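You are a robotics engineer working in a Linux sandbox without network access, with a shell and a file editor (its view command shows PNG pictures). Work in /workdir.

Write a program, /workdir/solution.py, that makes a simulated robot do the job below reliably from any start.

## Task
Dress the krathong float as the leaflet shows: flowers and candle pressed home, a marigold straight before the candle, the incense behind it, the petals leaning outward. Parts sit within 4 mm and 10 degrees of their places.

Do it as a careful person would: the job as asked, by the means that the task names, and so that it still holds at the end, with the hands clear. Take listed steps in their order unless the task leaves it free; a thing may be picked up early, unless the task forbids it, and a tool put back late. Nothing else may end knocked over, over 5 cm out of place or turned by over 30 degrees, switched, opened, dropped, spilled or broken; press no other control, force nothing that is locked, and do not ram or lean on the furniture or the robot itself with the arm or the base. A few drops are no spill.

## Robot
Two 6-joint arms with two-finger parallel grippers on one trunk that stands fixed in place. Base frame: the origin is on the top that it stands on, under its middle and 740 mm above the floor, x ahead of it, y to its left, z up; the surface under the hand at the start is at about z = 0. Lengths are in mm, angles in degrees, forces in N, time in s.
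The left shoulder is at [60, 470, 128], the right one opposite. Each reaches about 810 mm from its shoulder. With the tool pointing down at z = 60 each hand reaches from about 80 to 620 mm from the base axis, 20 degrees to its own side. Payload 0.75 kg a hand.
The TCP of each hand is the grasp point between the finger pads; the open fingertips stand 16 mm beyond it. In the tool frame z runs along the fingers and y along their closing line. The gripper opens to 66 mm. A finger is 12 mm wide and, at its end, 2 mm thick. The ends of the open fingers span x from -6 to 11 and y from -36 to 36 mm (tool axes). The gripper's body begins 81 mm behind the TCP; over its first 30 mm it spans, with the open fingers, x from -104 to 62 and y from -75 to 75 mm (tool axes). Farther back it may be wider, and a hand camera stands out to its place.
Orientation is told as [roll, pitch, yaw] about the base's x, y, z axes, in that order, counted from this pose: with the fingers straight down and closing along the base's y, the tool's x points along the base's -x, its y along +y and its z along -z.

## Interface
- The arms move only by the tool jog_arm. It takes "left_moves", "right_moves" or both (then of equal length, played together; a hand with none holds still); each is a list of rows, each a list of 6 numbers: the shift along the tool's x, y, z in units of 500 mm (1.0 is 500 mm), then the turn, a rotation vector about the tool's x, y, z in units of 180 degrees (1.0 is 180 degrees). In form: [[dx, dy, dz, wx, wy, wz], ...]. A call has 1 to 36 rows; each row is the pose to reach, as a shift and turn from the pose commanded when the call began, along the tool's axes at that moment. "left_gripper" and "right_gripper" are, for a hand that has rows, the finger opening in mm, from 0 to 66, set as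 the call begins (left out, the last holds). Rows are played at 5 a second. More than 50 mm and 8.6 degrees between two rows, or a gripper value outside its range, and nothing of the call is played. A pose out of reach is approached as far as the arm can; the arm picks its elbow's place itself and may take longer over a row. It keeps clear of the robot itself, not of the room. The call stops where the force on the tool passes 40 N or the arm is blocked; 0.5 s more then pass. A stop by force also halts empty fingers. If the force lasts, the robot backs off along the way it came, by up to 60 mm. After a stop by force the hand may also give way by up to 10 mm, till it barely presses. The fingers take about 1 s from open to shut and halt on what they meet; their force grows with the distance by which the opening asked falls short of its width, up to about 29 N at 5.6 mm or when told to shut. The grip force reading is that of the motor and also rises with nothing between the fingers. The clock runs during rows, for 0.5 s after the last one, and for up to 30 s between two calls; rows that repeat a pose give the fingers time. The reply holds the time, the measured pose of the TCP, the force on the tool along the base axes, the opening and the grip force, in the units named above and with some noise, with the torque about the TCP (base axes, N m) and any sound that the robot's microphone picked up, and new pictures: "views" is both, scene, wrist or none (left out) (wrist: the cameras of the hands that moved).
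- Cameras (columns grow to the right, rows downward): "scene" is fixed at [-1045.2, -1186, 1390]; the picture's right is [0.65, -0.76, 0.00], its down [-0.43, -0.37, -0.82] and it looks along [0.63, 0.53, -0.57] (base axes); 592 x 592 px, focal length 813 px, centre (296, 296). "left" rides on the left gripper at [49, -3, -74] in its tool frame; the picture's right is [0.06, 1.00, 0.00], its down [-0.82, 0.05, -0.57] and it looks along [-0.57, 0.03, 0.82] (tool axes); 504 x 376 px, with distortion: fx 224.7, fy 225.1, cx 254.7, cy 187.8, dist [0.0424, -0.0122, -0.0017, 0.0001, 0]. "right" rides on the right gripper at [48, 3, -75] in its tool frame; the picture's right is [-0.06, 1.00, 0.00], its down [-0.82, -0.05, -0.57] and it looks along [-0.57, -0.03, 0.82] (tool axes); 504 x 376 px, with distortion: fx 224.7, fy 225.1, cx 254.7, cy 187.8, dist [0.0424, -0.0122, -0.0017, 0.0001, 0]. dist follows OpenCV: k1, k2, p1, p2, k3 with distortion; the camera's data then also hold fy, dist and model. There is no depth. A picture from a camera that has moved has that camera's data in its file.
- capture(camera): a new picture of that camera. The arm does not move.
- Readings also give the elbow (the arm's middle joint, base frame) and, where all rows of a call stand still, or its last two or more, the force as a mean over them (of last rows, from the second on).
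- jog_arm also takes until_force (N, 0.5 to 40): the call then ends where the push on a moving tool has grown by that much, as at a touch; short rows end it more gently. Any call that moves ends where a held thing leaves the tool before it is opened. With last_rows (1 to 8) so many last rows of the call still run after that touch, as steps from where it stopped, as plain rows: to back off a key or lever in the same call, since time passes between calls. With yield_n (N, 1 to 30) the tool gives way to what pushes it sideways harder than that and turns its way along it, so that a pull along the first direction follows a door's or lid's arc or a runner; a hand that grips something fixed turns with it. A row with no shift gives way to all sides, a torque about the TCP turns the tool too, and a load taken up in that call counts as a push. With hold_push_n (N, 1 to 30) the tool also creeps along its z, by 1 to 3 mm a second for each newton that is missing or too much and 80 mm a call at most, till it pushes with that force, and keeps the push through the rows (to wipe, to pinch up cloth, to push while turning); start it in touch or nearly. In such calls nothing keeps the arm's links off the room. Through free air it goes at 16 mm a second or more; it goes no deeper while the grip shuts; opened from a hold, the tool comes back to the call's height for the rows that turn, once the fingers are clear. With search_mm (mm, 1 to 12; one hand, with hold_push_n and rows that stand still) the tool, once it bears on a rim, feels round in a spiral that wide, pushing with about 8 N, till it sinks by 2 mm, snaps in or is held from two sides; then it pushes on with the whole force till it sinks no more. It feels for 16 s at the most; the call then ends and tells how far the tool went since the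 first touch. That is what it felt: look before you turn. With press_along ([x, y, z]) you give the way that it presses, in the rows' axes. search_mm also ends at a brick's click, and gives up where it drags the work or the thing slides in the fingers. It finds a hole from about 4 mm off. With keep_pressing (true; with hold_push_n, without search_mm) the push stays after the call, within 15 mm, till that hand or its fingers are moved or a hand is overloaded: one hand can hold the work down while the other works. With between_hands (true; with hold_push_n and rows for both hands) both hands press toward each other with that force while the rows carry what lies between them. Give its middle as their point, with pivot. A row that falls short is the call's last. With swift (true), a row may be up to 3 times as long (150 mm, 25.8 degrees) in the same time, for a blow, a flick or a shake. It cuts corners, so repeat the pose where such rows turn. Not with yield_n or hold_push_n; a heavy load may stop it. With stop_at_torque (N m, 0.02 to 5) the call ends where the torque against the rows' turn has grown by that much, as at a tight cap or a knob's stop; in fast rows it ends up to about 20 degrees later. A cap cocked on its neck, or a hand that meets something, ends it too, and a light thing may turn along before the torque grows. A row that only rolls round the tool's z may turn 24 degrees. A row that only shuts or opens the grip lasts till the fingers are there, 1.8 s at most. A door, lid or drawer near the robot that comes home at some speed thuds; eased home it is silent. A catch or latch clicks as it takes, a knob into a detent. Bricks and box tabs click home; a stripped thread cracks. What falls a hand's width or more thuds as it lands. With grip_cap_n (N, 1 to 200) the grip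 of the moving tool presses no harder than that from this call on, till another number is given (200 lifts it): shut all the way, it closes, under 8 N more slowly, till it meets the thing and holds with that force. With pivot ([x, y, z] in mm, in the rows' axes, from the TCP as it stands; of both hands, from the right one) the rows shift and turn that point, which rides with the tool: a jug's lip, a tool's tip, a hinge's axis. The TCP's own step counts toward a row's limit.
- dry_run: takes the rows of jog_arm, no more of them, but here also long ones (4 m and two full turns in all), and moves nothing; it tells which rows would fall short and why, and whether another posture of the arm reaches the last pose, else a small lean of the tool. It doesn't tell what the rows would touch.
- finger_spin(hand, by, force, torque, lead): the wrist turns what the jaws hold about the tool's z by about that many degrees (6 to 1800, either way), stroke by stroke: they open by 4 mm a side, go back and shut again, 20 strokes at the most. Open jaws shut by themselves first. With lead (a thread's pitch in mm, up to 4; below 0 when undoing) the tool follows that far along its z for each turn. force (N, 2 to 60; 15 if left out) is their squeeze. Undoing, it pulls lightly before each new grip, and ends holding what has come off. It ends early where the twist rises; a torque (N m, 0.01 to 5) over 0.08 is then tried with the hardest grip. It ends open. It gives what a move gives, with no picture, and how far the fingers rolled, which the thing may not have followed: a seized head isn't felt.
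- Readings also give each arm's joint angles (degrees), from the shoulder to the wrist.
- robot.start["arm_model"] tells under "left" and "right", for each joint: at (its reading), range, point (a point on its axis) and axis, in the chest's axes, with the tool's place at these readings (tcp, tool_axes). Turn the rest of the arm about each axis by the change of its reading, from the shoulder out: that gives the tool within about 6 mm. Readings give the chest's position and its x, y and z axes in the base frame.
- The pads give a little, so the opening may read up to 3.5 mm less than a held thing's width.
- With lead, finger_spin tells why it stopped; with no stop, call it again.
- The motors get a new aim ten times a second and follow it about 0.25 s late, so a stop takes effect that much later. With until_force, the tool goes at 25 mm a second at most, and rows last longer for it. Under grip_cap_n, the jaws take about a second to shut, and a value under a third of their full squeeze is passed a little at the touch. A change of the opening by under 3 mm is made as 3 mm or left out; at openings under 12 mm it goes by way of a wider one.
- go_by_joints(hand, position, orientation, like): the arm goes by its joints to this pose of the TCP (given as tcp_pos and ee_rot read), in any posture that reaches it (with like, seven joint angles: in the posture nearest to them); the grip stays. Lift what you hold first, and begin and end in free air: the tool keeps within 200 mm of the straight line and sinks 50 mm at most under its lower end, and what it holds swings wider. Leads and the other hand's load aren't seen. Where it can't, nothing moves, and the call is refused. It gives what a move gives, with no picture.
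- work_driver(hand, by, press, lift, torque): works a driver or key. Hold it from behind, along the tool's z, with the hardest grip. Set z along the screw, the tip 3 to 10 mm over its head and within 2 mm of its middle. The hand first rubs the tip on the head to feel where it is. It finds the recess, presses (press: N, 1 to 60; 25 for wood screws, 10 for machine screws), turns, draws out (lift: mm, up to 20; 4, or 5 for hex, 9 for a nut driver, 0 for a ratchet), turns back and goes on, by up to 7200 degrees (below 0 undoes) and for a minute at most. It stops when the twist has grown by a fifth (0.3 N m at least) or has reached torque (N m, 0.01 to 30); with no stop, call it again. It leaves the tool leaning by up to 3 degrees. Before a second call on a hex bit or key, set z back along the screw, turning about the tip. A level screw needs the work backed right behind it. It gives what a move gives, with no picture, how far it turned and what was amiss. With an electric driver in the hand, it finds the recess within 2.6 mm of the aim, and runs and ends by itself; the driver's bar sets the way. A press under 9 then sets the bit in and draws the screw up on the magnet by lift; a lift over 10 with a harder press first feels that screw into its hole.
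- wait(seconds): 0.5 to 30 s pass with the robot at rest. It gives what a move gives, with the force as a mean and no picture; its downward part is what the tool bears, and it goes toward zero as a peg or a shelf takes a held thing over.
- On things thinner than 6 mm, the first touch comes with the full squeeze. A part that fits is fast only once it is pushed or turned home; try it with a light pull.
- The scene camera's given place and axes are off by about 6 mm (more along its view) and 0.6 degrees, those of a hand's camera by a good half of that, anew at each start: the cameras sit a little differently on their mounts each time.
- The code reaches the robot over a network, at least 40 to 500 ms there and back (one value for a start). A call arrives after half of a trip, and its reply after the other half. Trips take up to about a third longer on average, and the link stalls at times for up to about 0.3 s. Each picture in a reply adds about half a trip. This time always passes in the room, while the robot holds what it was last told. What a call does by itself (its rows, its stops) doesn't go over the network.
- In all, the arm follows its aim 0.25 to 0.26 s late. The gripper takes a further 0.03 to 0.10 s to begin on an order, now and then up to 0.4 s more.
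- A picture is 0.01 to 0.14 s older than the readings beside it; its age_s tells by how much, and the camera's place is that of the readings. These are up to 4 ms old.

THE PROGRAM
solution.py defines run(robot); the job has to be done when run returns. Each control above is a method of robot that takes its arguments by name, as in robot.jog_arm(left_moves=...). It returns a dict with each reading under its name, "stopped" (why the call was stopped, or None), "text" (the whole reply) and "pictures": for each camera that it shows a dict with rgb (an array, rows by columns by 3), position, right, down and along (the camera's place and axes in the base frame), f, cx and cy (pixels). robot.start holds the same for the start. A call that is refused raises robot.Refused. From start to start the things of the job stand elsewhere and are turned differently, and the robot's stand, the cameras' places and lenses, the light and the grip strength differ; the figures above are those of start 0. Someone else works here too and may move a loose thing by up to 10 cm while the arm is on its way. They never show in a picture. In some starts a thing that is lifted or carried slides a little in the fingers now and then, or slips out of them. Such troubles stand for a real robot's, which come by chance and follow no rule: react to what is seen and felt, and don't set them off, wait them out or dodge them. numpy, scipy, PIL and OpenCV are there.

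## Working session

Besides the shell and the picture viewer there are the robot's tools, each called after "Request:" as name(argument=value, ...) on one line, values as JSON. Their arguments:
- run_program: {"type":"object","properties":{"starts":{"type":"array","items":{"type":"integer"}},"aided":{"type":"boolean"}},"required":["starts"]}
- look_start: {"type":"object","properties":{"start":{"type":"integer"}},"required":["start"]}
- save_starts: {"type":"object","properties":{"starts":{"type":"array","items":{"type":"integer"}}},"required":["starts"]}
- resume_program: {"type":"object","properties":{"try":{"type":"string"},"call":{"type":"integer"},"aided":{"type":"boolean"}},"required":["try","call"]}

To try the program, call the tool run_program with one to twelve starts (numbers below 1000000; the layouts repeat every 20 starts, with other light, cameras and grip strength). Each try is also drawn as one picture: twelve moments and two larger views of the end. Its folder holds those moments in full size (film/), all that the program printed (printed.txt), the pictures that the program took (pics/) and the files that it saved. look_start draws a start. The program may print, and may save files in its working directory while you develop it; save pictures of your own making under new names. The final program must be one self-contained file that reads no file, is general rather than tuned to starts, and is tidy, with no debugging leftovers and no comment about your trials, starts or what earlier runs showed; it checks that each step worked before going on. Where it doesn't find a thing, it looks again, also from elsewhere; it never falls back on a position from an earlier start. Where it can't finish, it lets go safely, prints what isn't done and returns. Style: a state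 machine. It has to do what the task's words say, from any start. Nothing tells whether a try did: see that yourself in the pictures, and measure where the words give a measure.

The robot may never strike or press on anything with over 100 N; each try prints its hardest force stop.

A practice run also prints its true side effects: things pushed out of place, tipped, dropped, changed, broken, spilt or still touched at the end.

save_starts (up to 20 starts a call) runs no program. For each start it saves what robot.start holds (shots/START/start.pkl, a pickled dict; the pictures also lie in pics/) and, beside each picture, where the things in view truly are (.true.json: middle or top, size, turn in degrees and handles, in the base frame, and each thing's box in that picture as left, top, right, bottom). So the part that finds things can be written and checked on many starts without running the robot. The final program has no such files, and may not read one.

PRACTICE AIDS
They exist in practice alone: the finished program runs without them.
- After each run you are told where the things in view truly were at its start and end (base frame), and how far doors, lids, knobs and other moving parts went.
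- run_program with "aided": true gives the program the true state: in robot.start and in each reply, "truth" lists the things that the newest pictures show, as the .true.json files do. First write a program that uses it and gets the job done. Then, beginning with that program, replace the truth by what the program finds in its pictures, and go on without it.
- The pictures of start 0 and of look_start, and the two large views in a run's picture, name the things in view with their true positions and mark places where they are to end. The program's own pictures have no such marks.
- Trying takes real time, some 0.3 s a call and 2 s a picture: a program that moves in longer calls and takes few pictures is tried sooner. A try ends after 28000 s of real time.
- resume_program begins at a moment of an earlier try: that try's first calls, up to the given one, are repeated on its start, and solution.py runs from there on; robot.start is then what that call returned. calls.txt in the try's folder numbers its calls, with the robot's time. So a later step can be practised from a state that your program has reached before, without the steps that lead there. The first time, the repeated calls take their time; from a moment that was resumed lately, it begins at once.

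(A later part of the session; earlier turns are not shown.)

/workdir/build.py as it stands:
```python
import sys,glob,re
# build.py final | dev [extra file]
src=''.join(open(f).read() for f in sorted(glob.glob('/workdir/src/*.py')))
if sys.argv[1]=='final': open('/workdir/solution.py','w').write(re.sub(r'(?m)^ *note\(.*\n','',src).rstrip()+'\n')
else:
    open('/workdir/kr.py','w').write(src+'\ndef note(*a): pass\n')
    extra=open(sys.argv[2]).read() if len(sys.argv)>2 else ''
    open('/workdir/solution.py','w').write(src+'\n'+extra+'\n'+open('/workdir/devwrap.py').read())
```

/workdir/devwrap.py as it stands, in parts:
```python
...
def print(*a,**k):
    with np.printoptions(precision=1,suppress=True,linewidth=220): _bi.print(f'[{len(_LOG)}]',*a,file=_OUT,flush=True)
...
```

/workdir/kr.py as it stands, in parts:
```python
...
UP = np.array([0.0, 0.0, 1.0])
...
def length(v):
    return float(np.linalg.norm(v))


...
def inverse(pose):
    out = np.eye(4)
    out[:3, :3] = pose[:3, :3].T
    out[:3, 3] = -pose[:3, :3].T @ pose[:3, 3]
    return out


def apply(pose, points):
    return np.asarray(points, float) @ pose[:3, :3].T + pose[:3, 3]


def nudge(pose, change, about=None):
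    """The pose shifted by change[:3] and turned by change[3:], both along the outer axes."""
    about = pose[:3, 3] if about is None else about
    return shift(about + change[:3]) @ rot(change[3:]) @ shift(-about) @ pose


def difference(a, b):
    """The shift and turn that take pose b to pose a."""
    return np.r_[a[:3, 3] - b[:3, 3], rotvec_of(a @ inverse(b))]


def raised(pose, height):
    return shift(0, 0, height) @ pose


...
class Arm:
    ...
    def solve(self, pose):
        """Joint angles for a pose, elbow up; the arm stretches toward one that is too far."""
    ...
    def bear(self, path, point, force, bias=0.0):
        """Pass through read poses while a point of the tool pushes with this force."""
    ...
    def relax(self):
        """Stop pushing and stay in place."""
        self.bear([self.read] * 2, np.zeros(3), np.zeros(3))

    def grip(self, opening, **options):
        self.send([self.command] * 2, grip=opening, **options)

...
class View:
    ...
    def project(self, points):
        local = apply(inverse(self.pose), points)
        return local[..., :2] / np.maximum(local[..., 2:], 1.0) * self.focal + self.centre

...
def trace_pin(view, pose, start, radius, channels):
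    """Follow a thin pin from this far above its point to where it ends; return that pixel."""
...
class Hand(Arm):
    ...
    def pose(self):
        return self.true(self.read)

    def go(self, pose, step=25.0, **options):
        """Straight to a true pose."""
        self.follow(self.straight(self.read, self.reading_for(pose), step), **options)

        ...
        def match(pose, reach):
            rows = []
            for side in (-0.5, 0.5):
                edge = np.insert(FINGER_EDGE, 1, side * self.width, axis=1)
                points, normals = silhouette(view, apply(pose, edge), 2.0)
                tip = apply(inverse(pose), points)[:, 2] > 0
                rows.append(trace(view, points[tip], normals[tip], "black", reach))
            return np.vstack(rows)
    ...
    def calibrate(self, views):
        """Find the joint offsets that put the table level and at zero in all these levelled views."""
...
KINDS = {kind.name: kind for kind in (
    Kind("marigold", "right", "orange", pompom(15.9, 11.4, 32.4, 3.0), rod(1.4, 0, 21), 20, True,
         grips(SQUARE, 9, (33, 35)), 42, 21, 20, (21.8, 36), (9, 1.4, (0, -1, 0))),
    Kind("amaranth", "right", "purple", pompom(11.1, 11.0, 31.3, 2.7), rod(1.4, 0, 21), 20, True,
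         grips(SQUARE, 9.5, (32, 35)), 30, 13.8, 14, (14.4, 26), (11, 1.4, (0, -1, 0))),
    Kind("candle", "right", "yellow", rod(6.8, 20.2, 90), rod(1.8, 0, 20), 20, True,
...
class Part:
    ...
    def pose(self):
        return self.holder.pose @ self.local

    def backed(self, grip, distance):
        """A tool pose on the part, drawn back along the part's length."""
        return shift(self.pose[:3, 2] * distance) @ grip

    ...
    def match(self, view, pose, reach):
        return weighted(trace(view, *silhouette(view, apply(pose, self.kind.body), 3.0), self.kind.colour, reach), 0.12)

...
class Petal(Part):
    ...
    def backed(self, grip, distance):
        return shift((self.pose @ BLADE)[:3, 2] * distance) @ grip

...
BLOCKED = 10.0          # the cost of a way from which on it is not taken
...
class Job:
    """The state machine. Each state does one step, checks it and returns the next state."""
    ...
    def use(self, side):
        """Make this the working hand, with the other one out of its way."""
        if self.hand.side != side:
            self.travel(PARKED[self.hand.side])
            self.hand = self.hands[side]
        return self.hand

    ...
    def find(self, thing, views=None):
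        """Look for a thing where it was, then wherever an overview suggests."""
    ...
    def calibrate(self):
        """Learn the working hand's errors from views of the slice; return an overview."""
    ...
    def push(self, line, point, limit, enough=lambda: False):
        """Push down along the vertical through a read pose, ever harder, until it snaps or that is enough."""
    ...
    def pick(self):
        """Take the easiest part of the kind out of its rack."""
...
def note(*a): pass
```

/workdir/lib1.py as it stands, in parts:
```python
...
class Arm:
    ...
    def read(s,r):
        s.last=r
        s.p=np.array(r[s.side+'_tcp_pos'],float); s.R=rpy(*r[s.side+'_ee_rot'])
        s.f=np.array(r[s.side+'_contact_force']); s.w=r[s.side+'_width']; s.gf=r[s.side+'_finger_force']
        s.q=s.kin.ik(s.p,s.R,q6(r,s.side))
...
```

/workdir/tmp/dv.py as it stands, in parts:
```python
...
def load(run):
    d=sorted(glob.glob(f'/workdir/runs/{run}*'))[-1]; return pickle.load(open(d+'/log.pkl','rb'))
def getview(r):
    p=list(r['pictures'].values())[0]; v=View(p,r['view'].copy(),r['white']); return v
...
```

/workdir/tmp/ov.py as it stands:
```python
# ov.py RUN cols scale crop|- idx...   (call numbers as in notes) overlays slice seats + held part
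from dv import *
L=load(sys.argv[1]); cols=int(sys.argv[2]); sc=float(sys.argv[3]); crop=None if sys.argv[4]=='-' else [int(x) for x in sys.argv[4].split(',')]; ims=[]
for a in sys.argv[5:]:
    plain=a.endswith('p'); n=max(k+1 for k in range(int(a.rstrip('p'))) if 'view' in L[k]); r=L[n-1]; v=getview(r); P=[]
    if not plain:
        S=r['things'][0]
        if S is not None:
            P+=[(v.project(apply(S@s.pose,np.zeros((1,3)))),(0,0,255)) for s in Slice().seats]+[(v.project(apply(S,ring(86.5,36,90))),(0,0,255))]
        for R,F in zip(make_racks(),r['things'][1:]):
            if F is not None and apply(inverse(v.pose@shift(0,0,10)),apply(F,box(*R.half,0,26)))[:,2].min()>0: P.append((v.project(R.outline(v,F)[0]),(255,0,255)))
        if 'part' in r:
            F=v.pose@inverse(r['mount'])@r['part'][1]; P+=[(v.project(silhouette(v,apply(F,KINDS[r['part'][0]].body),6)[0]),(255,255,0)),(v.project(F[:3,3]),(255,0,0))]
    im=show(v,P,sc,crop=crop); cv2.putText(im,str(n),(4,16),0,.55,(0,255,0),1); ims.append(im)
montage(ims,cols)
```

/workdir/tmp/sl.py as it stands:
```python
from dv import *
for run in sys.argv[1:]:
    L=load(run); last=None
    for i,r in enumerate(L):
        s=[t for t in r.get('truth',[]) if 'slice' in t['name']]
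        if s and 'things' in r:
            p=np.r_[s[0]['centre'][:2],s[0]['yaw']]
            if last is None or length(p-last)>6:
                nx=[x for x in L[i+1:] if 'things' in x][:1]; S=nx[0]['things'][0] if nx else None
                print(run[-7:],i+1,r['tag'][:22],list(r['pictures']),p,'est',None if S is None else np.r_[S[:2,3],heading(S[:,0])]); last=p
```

View /workdir/tmp/a.jpg

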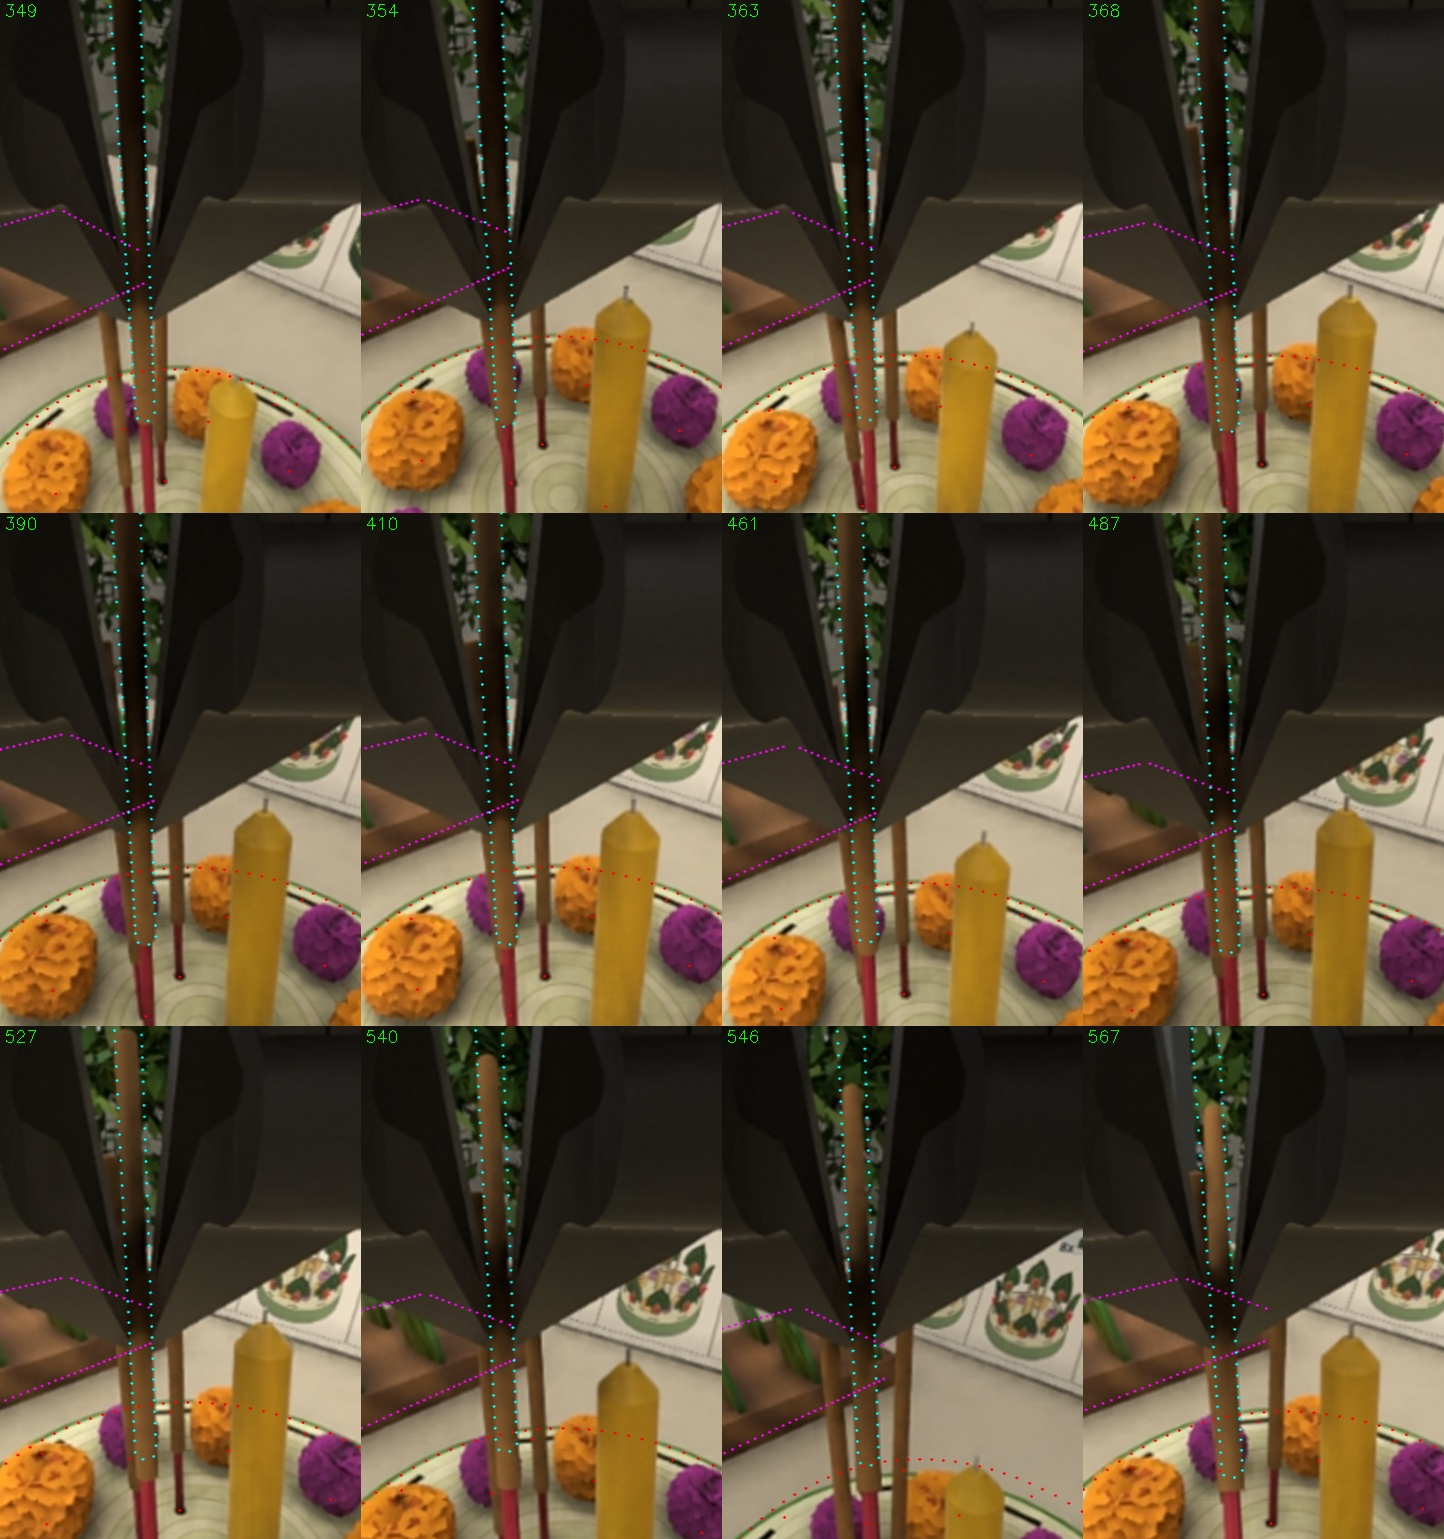

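```bash
cd /workdir/tmp; python ov.py 038_start69 5 2.2 190,240,320,376 349 351 355 361 363 365 369 390 410 461 487 529 540 546 567; cd ../runs/038_start69;  awk -F'[][]' '$2>=346 && $2<=392' notes.txt | grep -v "agree\|== \|\] slice" | cut -c1-130
```

```text
(897, 1430, 3)
[346] rise [ 2.2 -1.7  0.5 -0.7 -0.1 -0. ] [2.2 0.5 0.4 3.6 0.8 0.2] 135
[347] place cost 0.02 seat 11 [ 82.7  18.9  89.1 -24.   51.2  51.9]
[349] in hand [-0.2 -0.1  0.   0.   2.1 -0. ] slide 0.0 60 62 [ 0. -0.]
[349] off [-0.9 -7.8 34.1] turn [-3.3  1.  -0.3]
[351] off [ 2.6 -0.7 17. ] turn [ 0.   0.  -0.5]
[352] creep [ 0.9  0.6 -0.4] left over [-1.2  0.   0.6]
[353] creep [ 0.4  0.3 -0.1] left over [ 1.8 -0.6 -0.7]
[354] off [-1.5  0.5  5.5] turn [-0.5  1.  -0.6]
[355] creep [ 1.1 -0.5 -0.3] left over [-0.2  0.4 -0.2]
[355] probe [ 0.2 -0.4 -3.3] [-0.7 -6.3  2.8]
[356] probe [ 0.6  0.8 -3.3] [-0.6 -4.1  3.7]
[357] probe [ 1.2  2.2 -3.4] [-1.  -4.3  5. ]
[357] entered [ 1.2  2.2 -3.4] [-1.  -4.3  5. ]
[358] sunk -3.71 [-0.4 -1.6  5.7] 3.7
[358] BLOCKED
[361] off [ 5.2  3.7 28.8] turn [-1.1 -0.  -0.9]
[363] in hand [-0.9 -0.   0.  -0.2  3.9  0. ] slide 0.0 88 89 [ 0. -0.]
[363] off [-3.2 -6.3 16.8] turn [-3.1  3.   0. ]
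[365] off [-1.5 -0.1 16.2] turn [ 0.1 -0.1  0. ]
[366] creep [ 0.9 -0.5 -0.3] left over [ 0.6 -1.5  1.3]
[367] creep [ 0.3 -0.1  0.2] left over [-1.   0.1  0. ]
[368] off [ 0.8 -0.6  4.3] turn [-1.1 -0.6  0.1]
[369] creep [ 0.9  0.  -0.4] left over [-0.4 -1.6 -2.6]
[369] probe [ 0.4  1.6 -0.9] [-1.2 -5.   2.5]
[370] probe [ 0.7  1.8 -0.9] [-0.7 -5.7  3.9]
[371] probe [ 1.4  2.8 -1.1] [-1.1 -4.5  4.8]
[371] entered [ 1.4  2.8 -1.1] [-1.1 -4.5  4.8]
[371] BLOCKED
[374] off [ 3.8  7.1 26. ] turn [-0.5 -1.4  0.5]
[376] off [-1.4 -1.  17.3] turn [ 0.2  0.  -0. ]
[377] creep [ 1.1 -0.6 -0.5] left over [-1.4  0.1  0. ]
[378] creep [ 0.5  0.3 -0.2] left over [ 1.1 -0.9  1.6]
[379] off [-1.5  0.9  3.2] turn [-0.7  0.1  0.3]
[380] creep [ 0.8 -0.4  0. ] left over [ 0.  -0.8 -2.6]
[380] probe [ 0.   0.3 -0.9] [-0.9 -5.   2.1]
[381] probe [ 0.   0.3 -0.9] [-0.5 -2.   5.1]
[381] entered [ 0.   0.3 -0.9] [-0.5 -2.   5.1]
[381] BLOCKED
[383] place cost 0.09 seat 11 [ 84.3  17.6  93.7 -32.7  45.8  60.2]
[385] off [-2.2 -0.4 37.9] turn [-0.1  0.4 -0.1]
[387] off [ 0.1  0.2 16. ] turn [0.  0.  0.3]
[388] creep [ 0.8 -0.  -0.2] left over [-1.2 -0.9  0.9]
[389] creep [0.4 0.3 0.1] left over [-0.5  0.6  0.2]
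[390] off [ 0.4 -0.8  4.7] turn [-1.1  0.1  0.2]
[391] creep [ 1.  -0.3 -0.7] left over [ 0.1 -0.5 -2.4]
[391] probe [ 0.5  1.2 -1.1] [-1.1 -4.3  1.3]
[392] probe [ 0.9  1.7 -1.1] [-0.1 -1.1  5. ]
[392] entered [ 0.9  1.7 -1.1] [-0.1 -1.1  5. ]
[392] BLOCKED
```

View /workdir/tmp/a.jpg

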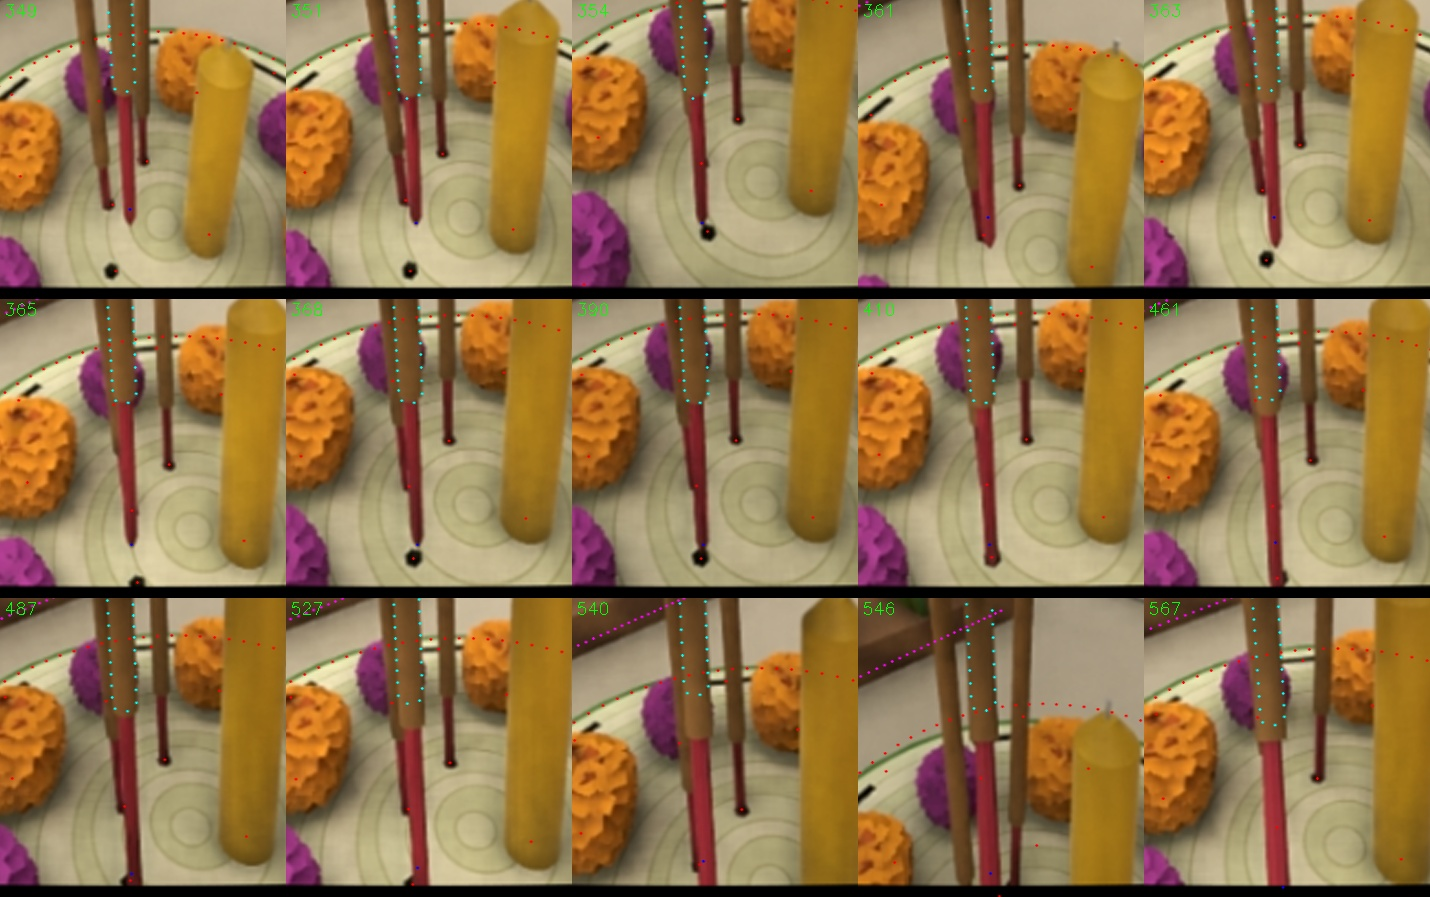

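```bash
cd /workdir/tmp; cat > ic.py <<'EOF'
# ic.py RUN.. : incense tip pixel in every view, grouped between contacts (* = tracked by the program)
from sy import *
def groups(d):
    L=pickle.load(open(d+'/log.pkl','rb')); txt=open(d+'/notes.txt').read()
    tr={int(m[1]) for m in re.finditer(r'(?m)^\[(\d+)\] in hand',txt)}; G=[]; cur=[]
    for l in txt.split('\n'):
        m=re.match(r'\[(\d+)\] (off|BLOCKED|== press|width)',l)
        if not m: continue
        n=int(m[1])
        if m[2]=='off':
            if L[n-1].get('part',('',))[0]=='incense': cur.append((n,n in tr,float(l.split('[')[2].split(']')[0].split()[2])))
        elif cur: G.append((cur,m[2])); cur=[]
    return L,G
if __name__=='__main__':
  for run in sys.argv[1:]:
    for d in sorted(glob.glob(f'/workdir/runs/{run}*')):
        L,G=groups(d); print(d[-11:])
        for g,end in G:
            out=[]
            for n,t,z in g:
                r=L[n-1]; v=getview(r); F=v.pose@inverse(r['mount'])@r['part'][1]; p=trace_pin(v,F,*KINDS['incense'].pin)
                out.append(f"{'*' if t else ''}z{z:.0f}:"+('-' if p is None else f'{p[0]:.1f},{p[1]:.1f}'))
            m=v.project(F[:3,3]); print(' ',g[0][0],' '.join(out),f'model {m[0]:.1f},{m[1]:.1f}','ok' if 'press' in end else 'B')
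EOF
python ic.py 038_start69 038_start61 037_start44 | cut -c1-150
```

```text
038_start69
  284 *z23:254.8,42.4 *z16:- z0:255.0,44.3 model 254.4,42.3 ok
  312 *z38:- z14:255.4,42.2 z3:255.4,42.2 model 255.4,41.7 B
  322 z25:252.7,41.3 *z16:252.1,41.3 z2:252.1,41.7 model 252.3,41.4 ok
  349 *z34:254.2,34.0 z17:255.6,34.9 z6:254.4,34.5 model 254.4,34.0 B
  361 z29:255.3,24.0 *z17:254.4,24.0 z16:253.5,24.3 z4:253.1,24.3 model 253.8,23.7 B
  374 z26:254.0,17.3 z17:253.7,21.3 z3:253.7,21.3 model 253.8,23.7 B
  385 z38:255.0,18.7 z16:254.3,21.7 z5:253.2,22.3 model 253.8,23.7 B
  395 z27:255.0,18.2 z16:254.7,19.7 z6:253.8,20.8 model 253.8,23.7 B
  405 z26:254.6,16.2 z17:253.1,14.8 z5:252.4,14.8 model 253.8,23.7 B
  416 z38:253.8,13.8 z15:253.1,14.3 z5:252.2,15.3 model 253.8,23.7 B
  427 z26:- z17:- z6:- model 253.8,23.7 B
  437 z26:- z17:- z2:- model 253.8,23.9 B
  449 z38:- z16:- z6:- model 253.8,24.4 B
  459 z27:- *z16:- z6:- model 254.0,17.9 B
  469 z27:- *z14:- z3:- model 253.7,9.4 B
  482 z36:- z16:- z4:- model 253.7,9.9 B
  492 z28:- z19:- z2:- model 253.7,10.0 B
  502 z28:- z17:- z6:- model 253.7,11.3 B
  513 z36:- z17:- z5:- model 253.7,11.7 B
  523 z29:- z17:- z5:- model 253.7,12.7 B
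  535 z29:254.7,61.8 z18:- z15:- model 253.8,15.7 B
  552 *z34:- *z14:- z9:- model 250.6,8.7 B
  562 z28:- z16:- z4:- model 250.3,3.9 ok
038_start61
  286 *z28:249.9,41.7 *z14:249.8,41.3 z2:249.5,41.2 model 249.5,41.2 ok
  312 z39:248.7,38.0 z17:248.9,38.5 z3:249.5,39.0 model 248.9,38.8 B
  322 z29:250.8,35.4 *z16:248.8,37.5 z2:248.8,37.4 model 248.7,37.3 B
  332 z26:249.8,37.4 z16:248.8,37.4 z3:249.6,37.4 model 248.7,37.3 B
  343 z45:246.5,26.0 *z16:248.7,36.4 z6:249.0,36.3 model 249.2,36.5 B
  353 z26:249.7,36.3 *z16:249.2,36.3 z4:249.0,37.1 model 248.8,36.2 ok
  379 z39:247.9,38.8 *z16:248.9,41.2 z4:249.3,42.0 model 248.8,41.4 B
  390 z26:250.1,41.0 *z16:249.4,41.6 z4:249.9,40.9 model 249.9,41.5 ok
037_start44
  300 *z16:254.4,39.6 *z16:254.2,39.7 z2:254.8,39.6 model 254.3,39.2 ok
  326 *z22:254.4,40.1 *z13:254.4,40.6 z3:254.5,41.2 model 254.5,40.2 ok
  352 z23:254.3,36.6 z23:255.3,36.5 z4:254.3,36.6 model 253.9,38.1 B
  362 z41:256.0,34.5 z10:255.5,36.5 z3:254.7,35.5 model 253.9,38.1 B
  373 z26:256.0,35.0 z11:254.7,35.5 z7:254.2,35.1 model 253.9,38.1 B
  385 z36:256.2,28.0 z24:256.5,29.4 z0:255.8,30.0 model 253.9,38.1 B
  397 *z37:255.3,27.0 *z13:255.2,28.0 z3:254.9,27.1 model 254.4,27.6 B
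  408 z26:256.9,35.6 *z14:254.8,26.1 z3:254.9,25.8 model 254.9,26.5 B
  420 z42:255.2,19.8 z22:256.2,21.7 z2:256.1,21.7 model 254.9,26.5 B
  430 *z31:253.9,20.8 z15:254.6,21.7 z7:253.9,20.8 model 254.6,20.8 B
  441 z27:254.5,18.2 *z15:253.2,18.8 z4:253.3,17.5 model 253.4,18.8 B
  454 z33:253.8,15.5 *z15:253.2,17.6 z5:253.4,17.0 model 252.9,17.1 ok
```

```bash
cd /workdir/tmp; python sl.py 038_start70; cat hd.py; python hd.py 038_start70 | tail -5; cd ../runs/038_start70;  awk -F'[][]' '$2>=335' notes.txt | grep "entered\|sunk\|press \|place cost\|pick cost\|TROUBLE\|after\|width\|drag" | cut -c1-130
```

```text
start70 3 look_at<overview<calib ['left'] [222. -13.  89.] est None
start70 379 look_at<find<drag ['left'] [136. 167.  72.] est [134.8 168.1  71.2]
start70 562 inspect ['left'] [140. 161.  74.] est None
from dv import *
L=load(sys.argv[1])
for i,r in enumerate(L):
    h=[l for l in r.get('text','').split('\n') if 'heard' in l]
    if h or r.get('stopped'): print(i+1,r['tag'],h,(r.get('stopped') or '')[:70])
159 bear<push<press ['heard: snap'] 
181 bear<push<press ['heard: snap'] 
205 bear<push<press ['heard: snap'] 
227 bear<push<press ['heard: snap'] 
252 bear<push<press ['heard: snap'] 
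[336] width 3.3 [ 0.7 -1.1 -1.6 -1.   1.4  0.5]
[339] place cost 0.02 seat 11 [ 61.3  10.4 101.6  27.9  50.7 -62.3]
[349] entered [ 0.7  0.6 -4.7] [-0.5 -1.3  1.6]
[350] sunk -7.44 [0.4 0.6 2.3] 3.6
[351] sunk -11.73 [-0.1  0.5  2.9] 3.6
[352] sunk -22.03 [-0.4  1.1  2.4] 3.9
[353] press 7 [  0.4  -0.4 -19.1  -0.7  -1.2   1.2] [-3.1  0.   8.6] False -23.67
[357] after True 0.28
[370] drag slice [-58.6 198.9   0. ] cost 0.49
[379] petal pick cost 0.02 [450.7 258.6   8. ] [ -31.1   13.   105.7    6.6   48.9 -115.4] 61.18
[384] width 4.5 [-0.6 -1.9 -0.8 -0.3  0.1 -0.2]
[385] place cost 0.01 seat 12 [-69.5 -26.4 142.2  -4.1  54.3 -71.1]
[394] entered [-0.2  0.9 -5.9] [-1.7  2.1  0.5]
[395] sunk -6.61 [-1.5 -1.2  1.8] 4.5
[396] sunk -11.4 [-1.8 -1.   3.3] 4.5
[397] sunk -16.97 [-1.9  2.1  9.3] 4.5
[401] after True 0.66
[401] petal pick cost 0.0 [390.9 269.3   8. ] [ -34.8    3.8  118.6    8.1   45.7 -120.6] 61.18
[406] width 4.8 [ 0.8  0.4 -0.3  0.9  0.6 -0.3]
[407] place cost 0.0 seat 19 [-52.9 -12.1 130.1 -11.8  59.8  -5.4]
[417] entered [-1.3  0.7 -7.2] [-1.3  2.9  0.5]
[418] sunk -9.1 [0.7 0.3 1.8] 4.8
[419] sunk -12.29 [0.3 0.2 2. ] 4.8
[420] sunk -17.35 [-0.3  1.9 11.6] 4.8
[424] after True 0.76
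[424] petal pick cost 0.0 [433.  170.6   8. ] [ -42.5   19.5   95.8    9.1   53.7 -127.9] 61.18
[429] width 4.8 [ 0.5 -0.7 -1.4  0.7  0.2 -0.4]
[430] place cost 0.0 seat 13 [ -94.6  -20.   137.5   10.3   57.  -147.9]
[438] entered [ 0.   0.9 -4.4] [ 0.2  3.8 -0.5]
[439] sunk -8.04 [-0.9 -0.8  0.6] 4.8
[440] sunk -12.24 [-1.8 -1.3  3. ] 4.8
[441] sunk -18.04 [-2.3  1.9  9.5] 4.8
[445] after True 0.34
[445] petal pick cost 0.0 [376.5 181.7   8. ] [ -47.    11.5  107.9   10.7   50.3 -133.7] 61.18
[450] width 4.8 [ 0.3 -0.7 -0.5  0.6  0.  -0.6]
[451] place cost 0.0 seat 18 [-55.9   4.8 110.7  -9.8  69.9  34.8]
[461] entered [-0.9  0.3 -5.9] [-3.3  3.2 -0.3]
[462] sunk -6.82 [-0.6 -0.4  2.2] 4.8
[463] sunk -10.91 [ 1.1 -0.3  1.8] 4.8
[464] sunk -17.69 [ 0.5 -1.6  1.8] 4.8
[465] press 7 [  0.7   1.7 -13.4   0.3  -0.2  -1.1] [-2.1  1.7  4.8] False -19.25
[466] press 11 [  1.8   1.4 -14.2   0.3  -0.6  -0.8] [-2.   1.5 12.9] False -20.12
[470] after True 0.59
[470] petal pick cost 0.09 [333.3 279.5   8. ] [-40.1  -4.9 129.3   9.6  44.3  54. ] 61.18
[475] width 4.8 [ 0.  -0.7 -1.3  0.8  0.1 -0.4]
[476] place cost 0.29 seat 14 [-98.3  -2.1 119.5  11.1  65.8 -16.3]
[484] entered [ 0.1 -0.1 -4.9] [-0.6  1.5  1.6]
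[485] sunk -10.7 [-0.1 -0.2  2.7] 4.5
[486] sunk -14.29 [-0.4  1.6  3.4] 4.5
[487] sunk -17.44 [-1.1  3.6 12.1] 4.8
[491] after True 0.55
[491] petal pick cost 0.0 [316.5 188.4   8. ] [ -53.6    4.2  118.    12.4   48.6 -141.1] 61.18
[491] TROUBLE there is no clear way for the left hand False
[495] petal pick cost 0.0 [316.5 188.4   8. ] [ -53.6    4.2  118.    12.4   48.6 -141.1] 61.18
[500] width 4.8 [ 0.5 -0.3 -1.   1.1  0.4 -0.3]
[501] place cost 0.0 seat 17 [-65.9  16.2  94.7  -5.3  78.4  66.9]
[510] entered [-0.1  0.1 -4.1] [-0.8  0.2  1.8]
[511] sunk -7.08 [0.6 0.1 1.9] 4.8
[512] sunk -10.37 [-0.2 -1.2  2.4] 4.8
[513] sunk -17.85 [0.3 0.4 5.9] 4.8
[517] after True 0.4
[517] petal pick cost 1.81 [490.4 160.    8. ] [-38.9  28.6  80.9   7.6  58.9  57.6] 61.18
[522] width 4.8 [ 1.5 -0.4 -0.1  0.8 -0.3 -0.6]
[523] place cost 1.5 seat 16 [-78.2  18.8  90.6   0.8  81.1 -82.2]
[531] entered [-0.1 -0.  -5.2] [-1.2  2.   0.1]
[532] sunk -8.05 [-0.6  0.7  1.2] 4.5
[533] sunk -12.2 [-1.2  1.2  0.9] 4.5
[534] sunk -16.25 [-0.6  0.   8.7] 4.5
[535] press 7 [  0.1  -1.7 -11.7   0.4   0.4   0.3] [-1.2 -1.  11. ] False -16.82
[539] after True 0.74
[539] petal pick cost 2.35 [506.  249.3   8. ] [-18.   20.7  97.3 -29.5  49.1 101.8] 61.58
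[544] width 4.8 [-0.9 -0.1 -1.   0.2  1.   0.4]
[545] place cost 0.96 seat 15 [-99.9   5.  114.   29.9  60.5 -71.7]
[554] entered [ 0.4 -0.6 -4.9] [0.5 2.8 0.1]
[555] sunk -6.93 [-1.9 -0.2  2.5] 4.8
[556] sunk -10.53 [-1.3 -0.5  2.4] 4.8
[557] sunk -16.43 [-1.6  0.9  6. ] 4.8
[558] press 7 [  2.4  -1.8 -12.8  -0.4   1.1   1.6] [ 1.8 -1.2  8.3] False -17.86
[562] after True 0.72
```

```bash
cd /workdir/tmp; cat > fo.py <<'EOF'
# fo.py RUN a b thr: calls with large force or grip force; slice truth changes
from dv import *
L=load(sys.argv[1]); a,b,thr=map(int,sys.argv[2:5]); last=None
for i in range(a-1,min(b,len(L))):
    r=L[i]; s=[t for t in r.get('truth',[]) if 'slice' in t['name']]
    if s:
        p=np.r_[s[0]['centre'][:2],s[0]['yaw']]
        if last is None or length(p-last)>1.5: print(i+1,'slice',p); last=p
    if r['call']!='jog_arm': continue
    side='left' if 'left_moves' in r['kw'] else 'right'; f=np.array(r[side+'_contact_force'])
    if length(f)>thr or 'grip<pick' in r['tag']: print(i+1,r['tag'],f,r[side+'_finger_force'],r[side+'_width'])
EOF
python fo.py 038_start70 365 563 8; grep -n "broken" -r ../runs/038_start70/*.txt | head; ls ../runs/038_start70
```

```text
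365 slice [223. -15.  89.]
367 travel<look_at<search [ 6.5 -3.7  2.9] 0.0 66.0
373 go<drag<draw_slice [-0.9  0.1 12.7] 0.9 12.0
374 bear<drag<draw_slice [ 3.5 -2.  21.8] 0.2 11.1
375 slice [136. 166.  72.]
375 bear<drag<draw_slice [  4.3 -12.   20.6] 0.1 10.8
384 grip<pick [-2.4  1.4  1.4] 19.3 4.5
397 go<sink [-1.9  2.1  9.3] 19.0 4.5
398 slice [137. 167.  71.]
406 grip<pick [0.3 0.  2.5] 17.1 4.8
420 go<sink [-0.3  1.9 11.6] 17.8 4.8
429 grip<pick [-2.7  1.8  0.1] 17.3 4.8
441 go<sink [-2.3  1.9  9.5] 17.0 4.8
450 grip<pick [-2.5  2.4  1.9] 17.8 4.8
466 bear<push<press [-2.   1.5 12.9] 18.4 5.1
467 slice [139. 166.  71.]
475 grip<pick [0.4 0.2 1. ] 18.8 4.8
487 slice [138. 164.  72.]
487 go<sink [-1.1  3.6 12.1] 18.9 4.8
500 grip<pick [-0.8  1.7  2.6] 17.4 4.8
522 grip<pick [-1.2  0.1  0.7] 17.1 4.8
534 go<sink [-0.6  0.   8.7] 18.8 4.5
535 bear<push<press [-1.2 -1.  11. ] 17.7 4.2
544 grip<pick [-3.3  1.1  1.9] 19.2 4.8
556 slice [139. 162.  73.]
557 slice [140. 161.  74.]
558 bear<push<press [ 1.8 -1.2  8.3] 18.9 4.8
calls.txt
film
film.png
log.pkl
notes.txt
pics
printed.txt
solution.py
start.pkl
```

View /workdir/runs/038_start70/film.png

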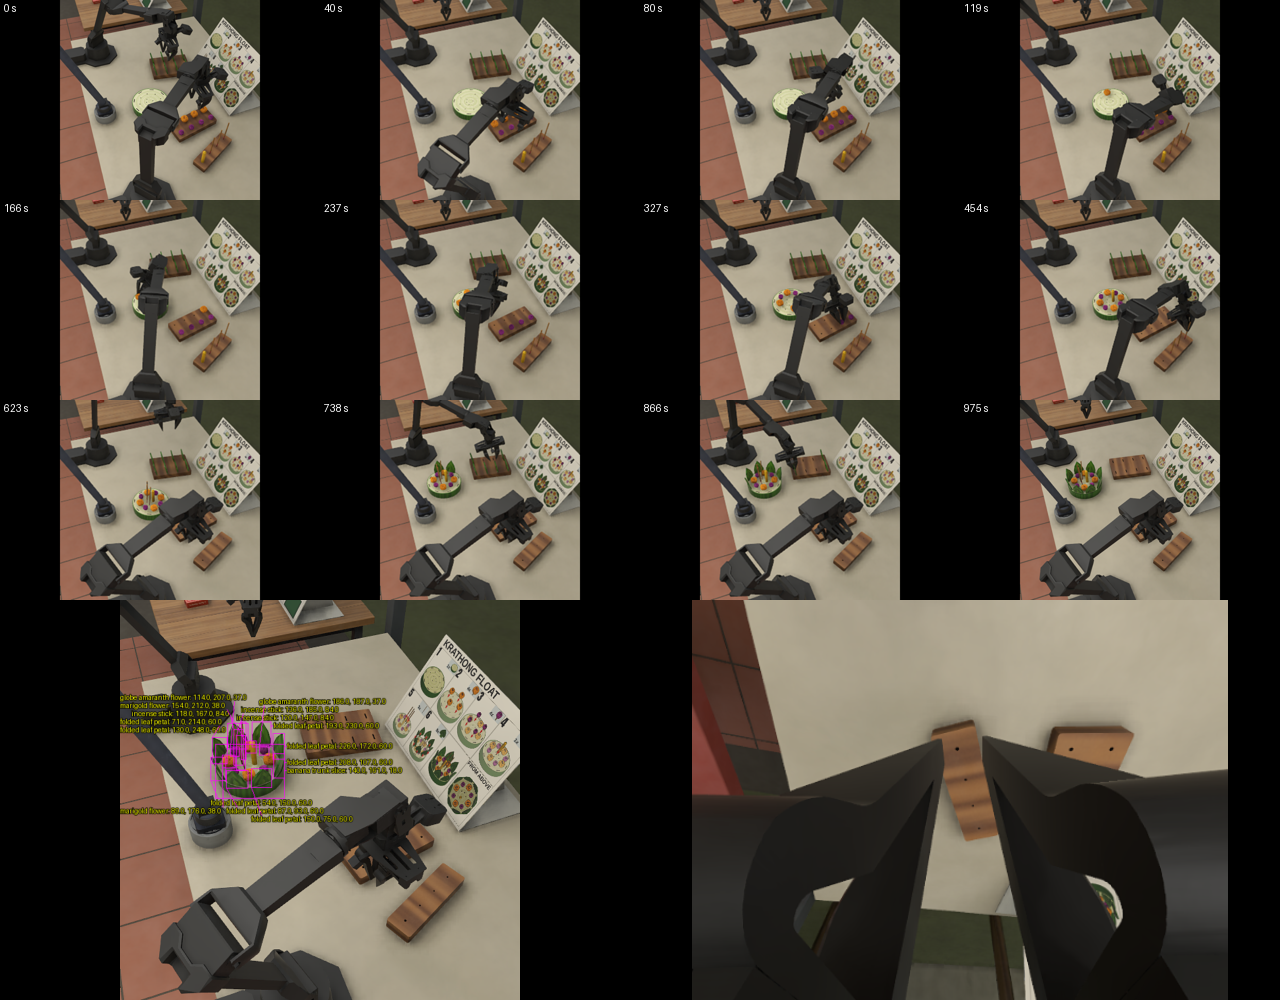

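```bash
cd /workdir/tmp; python - <<'EOF'
from dv import *
import collections
L=load('038_start70')
ks=collections.Counter(k for r in L for t in r.get('truth',[]) for k in t); print(ks)
print(collections.Counter((t['name'],tuple(t['size'])) for r in L for t in r.get('truth',[])))
print(L[543]['text'])
print(collections.Counter(k for r in L for k in r))
EOF
tail -3 ../runs/038_start70/calls.txt; cat ../runs/038_start70/printed.txt | tail -3; grep -l . ../runs/*/printed.txt | wc -l
```

```text
Counter({'name': 9008, 'centre': 9008, 'size': 9008, 'yaw': 9008, 'tilt': 9008, 'foot_top_z': 9008})
Counter({('folded leaf petal', (52.0, 19.0, 84.0)): 4504, ('incense stick', (5.0, 5.0, 140.0)): 1689, ('marigold flower', (32.0, 32.0, 44.0)): 1126, ('globe amaranth flower', (22.0, 22.0, 42.0)): 1126, ('banana trunk slice', (178.0, 178.0, 36.0)): 563})
clock: 940.7
left_tcp_pos: [495.6, 250.3, 70.6]
left_ee_rot: [15.2, -23.6, -105.3]
left_contact_force: [-3.3, 1.1, 1.9]
left_mean force: [-2.87, 1.52, 1.27]
left_ft_torque: [-0.05, -0.05, 0.0]
left_width: 4.8
left_finger_force: 19.2
left_joint angles: [17.9, 20.6, 0.0, 97.3, 29.9, 48.6, -101.6]
left_elbow: [214.1, 420.2, 388.0]
right_tcp_pos: [232.6, -405.8, 264.3]
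right_ee_rot: [2.7, 0.1, 14.7]
right_contact_force: [-0.6, 0.4, 0.8]
right_mean force: [0.05, -0.09, 0.05]
right_ft_torque: [0.02, 0.0, 0.02]
right_width: 14.7
right_finger_force: 0.0
right_joint angles: [17.5, -32.7, 0.0, 112.9, 2.7, 99.8, 3.2]
right_elbow: [-46.9, -503.8, 413.1]
left joints allow a turn about the tool's z of: [70.0, -270.0]
chest position: [0.2, 0.1, 128.0]
chest axes: [[1.0, 0.0, 0.0], [0.0, 1.0, 0.0], [0.0, 0.0, 1.0]]
Counter({'stopped': 563, 'text': 563, 'truth': 563, 'pictures': 563, 'call': 563, 'kw': 563, 'tag': 563, 'cpu': 563, 'clock': 424, 'left_tcp_pos': 424, 'left_ee_rot': 424, 'left_contact_force': 424, 'left_ft_torque': 424, 'left_width': 424, 'left_finger_force': 424, 'left_joint angles': 424, 'left_elbow': 424, 'right_tcp_pos': 424, 'right_ee_rot': 424, 'right_contact_force': 424, 'right_ft_torque': 424, 'right_width': 424, 'right_finger_force': 424, 'right_joint angles': 424, 'right_elbow': 424, 'chest position': 424, 'chest axes': 424, "right joints allow a turn about the tool's z of": 258, "left joints allow a turn about the tool's z of": 166, 'taken': 139, 'view': 139, 'white': 139, 'mount': 139, 'doubt': 139, 'width': 139, 'things': 139, 'filled': 139, 'racked': 139, 'seat': 139, 'part': 70, 'gripped': 70, 'left_mean force': 64, 'right_mean force': 64, 'heard': 9})
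561 968.8 s jog_arm
562 969.1 s capture
563 974.5 s jog_arm
[562] == choose
[562] == finish

77
```

```bash
cd /workdir/tmp; cat t6.py; python t6.py 038_start70 553 562; python - <<'EOF'
from dv import *
L=load('038_start70'); last=None
for i in range(379,len(L)):
    P=np.array([[*t['centre'],t['yaw'],t['tilt']] for t in L[i]['truth'] if 'petal' in t['name']])
    if last is not None:
        ch=[k for k in range(8) if np.abs(P[k]-last[k]).max()>1.1 ]
        if len(ch)>1 or (ch and 'sink' in L[i]['tag']) or (ch and ('grip' in L[i]['tag'] or 'inspect' in L[i]['tag'] or 'pick' in L[i]['tag'] or 'release' in L[i]['tag'])): print(i+1,L[i]['tag'],[(k,(P[k]-last[k]).astype(int).tolist()) for k in ch][:3],len(ch))
    last=P
EOF
```

```text
from dv import *
L=load(sys.argv[1]); a,b=int(sys.argv[2]),int(sys.argv[3])
for i in range(a-1,min(b,len(L))):
    r=L[i]
    if r['call']=='capture': print(i+1,'capture'); continue
    s='left' if 'left_moves' in r['kw'] else 'right'
    print(i+1,r['tag'],len(r['kw'].get(s+'_moves',[])),np.array(r[s+'_tcp_pos']),np.array(r[s+'_ee_rot']),'F',np.array(r[s+'_contact_force']),'w',r[s+'_width'],np.array(r[s+'_joint angles']),r.get('stopped') or '')
553 creep<enter 5 [80.9 93.2 94.2] [ 11.2 -21.4 -45.6] F [0.2 1.9 2.1] w 4.8 [ 99.2   6.5   0.  111.8 -27.4  61.   69. ] 
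554 lean_on<enter 2 [81.5 93.5 91.4] [ 11.6 -21.2 -45.7] F [0.5 2.8 0.1] w 4.8 [ 99.1   7.    0.  111.8 -27.4  61.   69. ] 
555 go<sink 1 [81.8 93.1 89.4] [ 11.3 -21.4 -45.3] F [-1.9 -0.2  2.5] w 4.8 [ 99.    7.1   0.  112.1 -27.6  60.5  69.6] 
556 go<sink 2 [83.1 92.4 85.8] [ 11.3 -21.4 -45.2] F [-1.3 -0.5  2.4] w 4.8 [ 98.8   7.6   0.  112.3 -27.8  59.9  69.8] 
557 go<sink 3 [84.9 90.7 79.9] [ 11.3 -21.5 -45. ] F [-1.6  0.9  6. ] w 4.8 [ 98.5   8.4   0.  112.5 -28.2  58.8  70.3] 
558 bear<push<press 2 [83.9 91.7 78.6] [ 10.4 -20.7 -43.7] F [ 1.8 -1.2  8.3] w 4.8 [ 98.2   8.3   0.  112.5 -27.   58.7  70.4] 
559 bear<relax<release 2 [85.1 92.  78.8] [ 10.3 -20.6 -43.4] F [-1.1  3.4 -2.6] w 4.5 [ 97.9   8.3   0.  112.4 -26.7  58.8  70.3] 
560 grip<release 2 [85.2 92.2 79.2] [ 10.4 -20.5 -43.3] F [-0.2  0.   0.5] w 25.5 [ 97.9   8.3   0.  112.3 -26.7  59.   70.3] 
561 go<inspect 5 [ 83.1  83.3 127.5] [  9.8 -21.3 -43. ] F [-1.2 -0.6 -3.1] w 25.5 [ 98.2   5.4   0.  106.2 -25.2  66.6  66.7] 
562 capture
396 go<sink [(4, [1, -1, -5, 0, 0])] 1
397 go<sink [(4, [0, 0, -6, 0, 0])] 1
399 grip<release [(4, [-2, 4, -3, -1, -2])] 1
418 go<sink [(2, [1, 0, -2, 0, -1])] 1
419 go<sink [(2, [0, 0, -4, 0, 0])] 1
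420 go<sink [(2, [-1, 0, -4, 0, -1])] 1
422 grip<release [(2, [1, 3, -1, 0, 0])] 1
429 grip<pick [(1, [-2, 1, 0, 0, 0]), (3, [-2, 0, 0, 0, 0]), (5, [-2, -1, 0, 0, -1])] 4
439 go<sink [(5, [0, -1, -4, 0, 0])] 1
440 go<sink [(5, [0, 0, -4, 0, 0])] 1
441 go<sink [(5, [1, 0, -6, 0, 0])] 1
443 grip<release [(5, [-3, 3, -1, 0, -1])] 1
450 grip<pick [(1, [-2, 0, 0, 0, 0])] 1
463 go<sink [(3, [0, 0, -4, 0, -1])] 1
464 go<sink [(3, [0, 0, -7, -1, 0])] 1
467 bear<relax<release [(3, [-1, 0, 0, -1, -2])] 1
468 grip<release [(3, [1, 0, 0, 1, 3])] 1
475 grip<pick [(0, [2, 0, 0, -1, -2])] 1
485 go<sink [(0, [0, 0, -5, 0, 1])] 1
486 go<sink [(0, [-1, -1, -4, 0, 0])] 1
487 go<sink [(0, [0, -1, -3, 0, -1]), (5, [0, -2, 0, 1, 0])] 2
489 grip<release [(0, [-2, 0, 0, 1, 2])] 1
500 grip<pick [(1, [2, -1, 0, 0, -4])] 1
511 go<sink [(1, [0, 0, -3, 0, 0])] 1
512 go<sink [(1, [0, 0, -3, 0, 0])] 1
513 go<sink [(1, [-1, 0, -7, 1, 1])] 1
522 grip<pick [(7, [3, -1, 0, -1, -3])] 1
532 go<sink [(7, [-1, 0, -3, 0, 0])] 1
533 go<sink [(7, [0, -1, -4, 0, 1])] 1
534 go<sink [(7, [1, 0, -4, 0, 0])] 1
536 bear<relax<release [(7, [0, -1, 2, 0, -1])] 1
537 grip<release [(7, [0, 1, -2, 0, 0])] 1
544 grip<pick [(6, [-1, 0, 0, 1, -2])] 1
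555 go<sink [(6, [0, -1, -2, 0, 0])] 1
556 go<sink [(6, [1, 0, -4, 0, 0]), (7, [2, 0, 0, 1, 0])] 2
557 go<sink [(0, [1, -3, 0, 1, 0]), (1, [2, 0, 0, 1, 0]), (5, [0, -2, 0, 1, 0])] 5
```

```bash
cd /workdir; cat > tmp/x_stress.py <<'EOF'
MODE='push'
def survey(self):
    hand=self.use('left'); views=self.calibrate(); rack=self.bench.racks[2]; self.find(rack,views); self.kind=kind=KINDS['petal']; self.surveyed=['left','right']
    for k in range(8):
        for _ in range(4):
            if self.pick()==self.draw_out: break
        part=hand.part
        if part is None: break
        line=hand.read
        if MODE=='push':
            self.push(line,part.local[:3,3],11+4*k) if False else None
            bias=np.zeros(6)
            for force in range(7,12+3*k+1,3):
                upright=raised(line,hand.read[2,3]-line[2,3]); bias[3:]+=0.6*(hand.solve(upright)-hand.solve(hand.read))[3:]*(force>7)
                hand.bear([upright]*2,part.local[:3,3],-force*UP,bias)
            note('STRESS',k,force,hand.force,difference(hand.read,line),hand.width)
            hand.relax()
        if MODE=='grip':
            for _ in range(3):
                hand.grip(26); hand.grip(0,grip_cap_n=200); note('STRESS',k,hand.reply['left_finger_force'],hand.width)
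        if MODE=='tilt':
            a=2+2*k; mouth=apply(part.pose,18*UP); ax=part.pose[:3,1]; p0=hand.pose
            for s in (a,0,-a,0):
                hand.go(nudge(p0,np.r_[0,0,0,ax*s],p0[:3,3]),5,touching=True); note('STRESS',k,s,hand.force,hand.reply['left_ft_torque'],difference(hand.pose,p0),hand.width)
        hand.grip(26); hand.part,part.holder,part.local,part.doubts=None,rack,part.place,2
        hand.go(part.backed(hand.pose,50),10)
    return None
Job.survey=survey
EOF
python build.py dev tmp/x_stress.py
```

```text
(no output)
```

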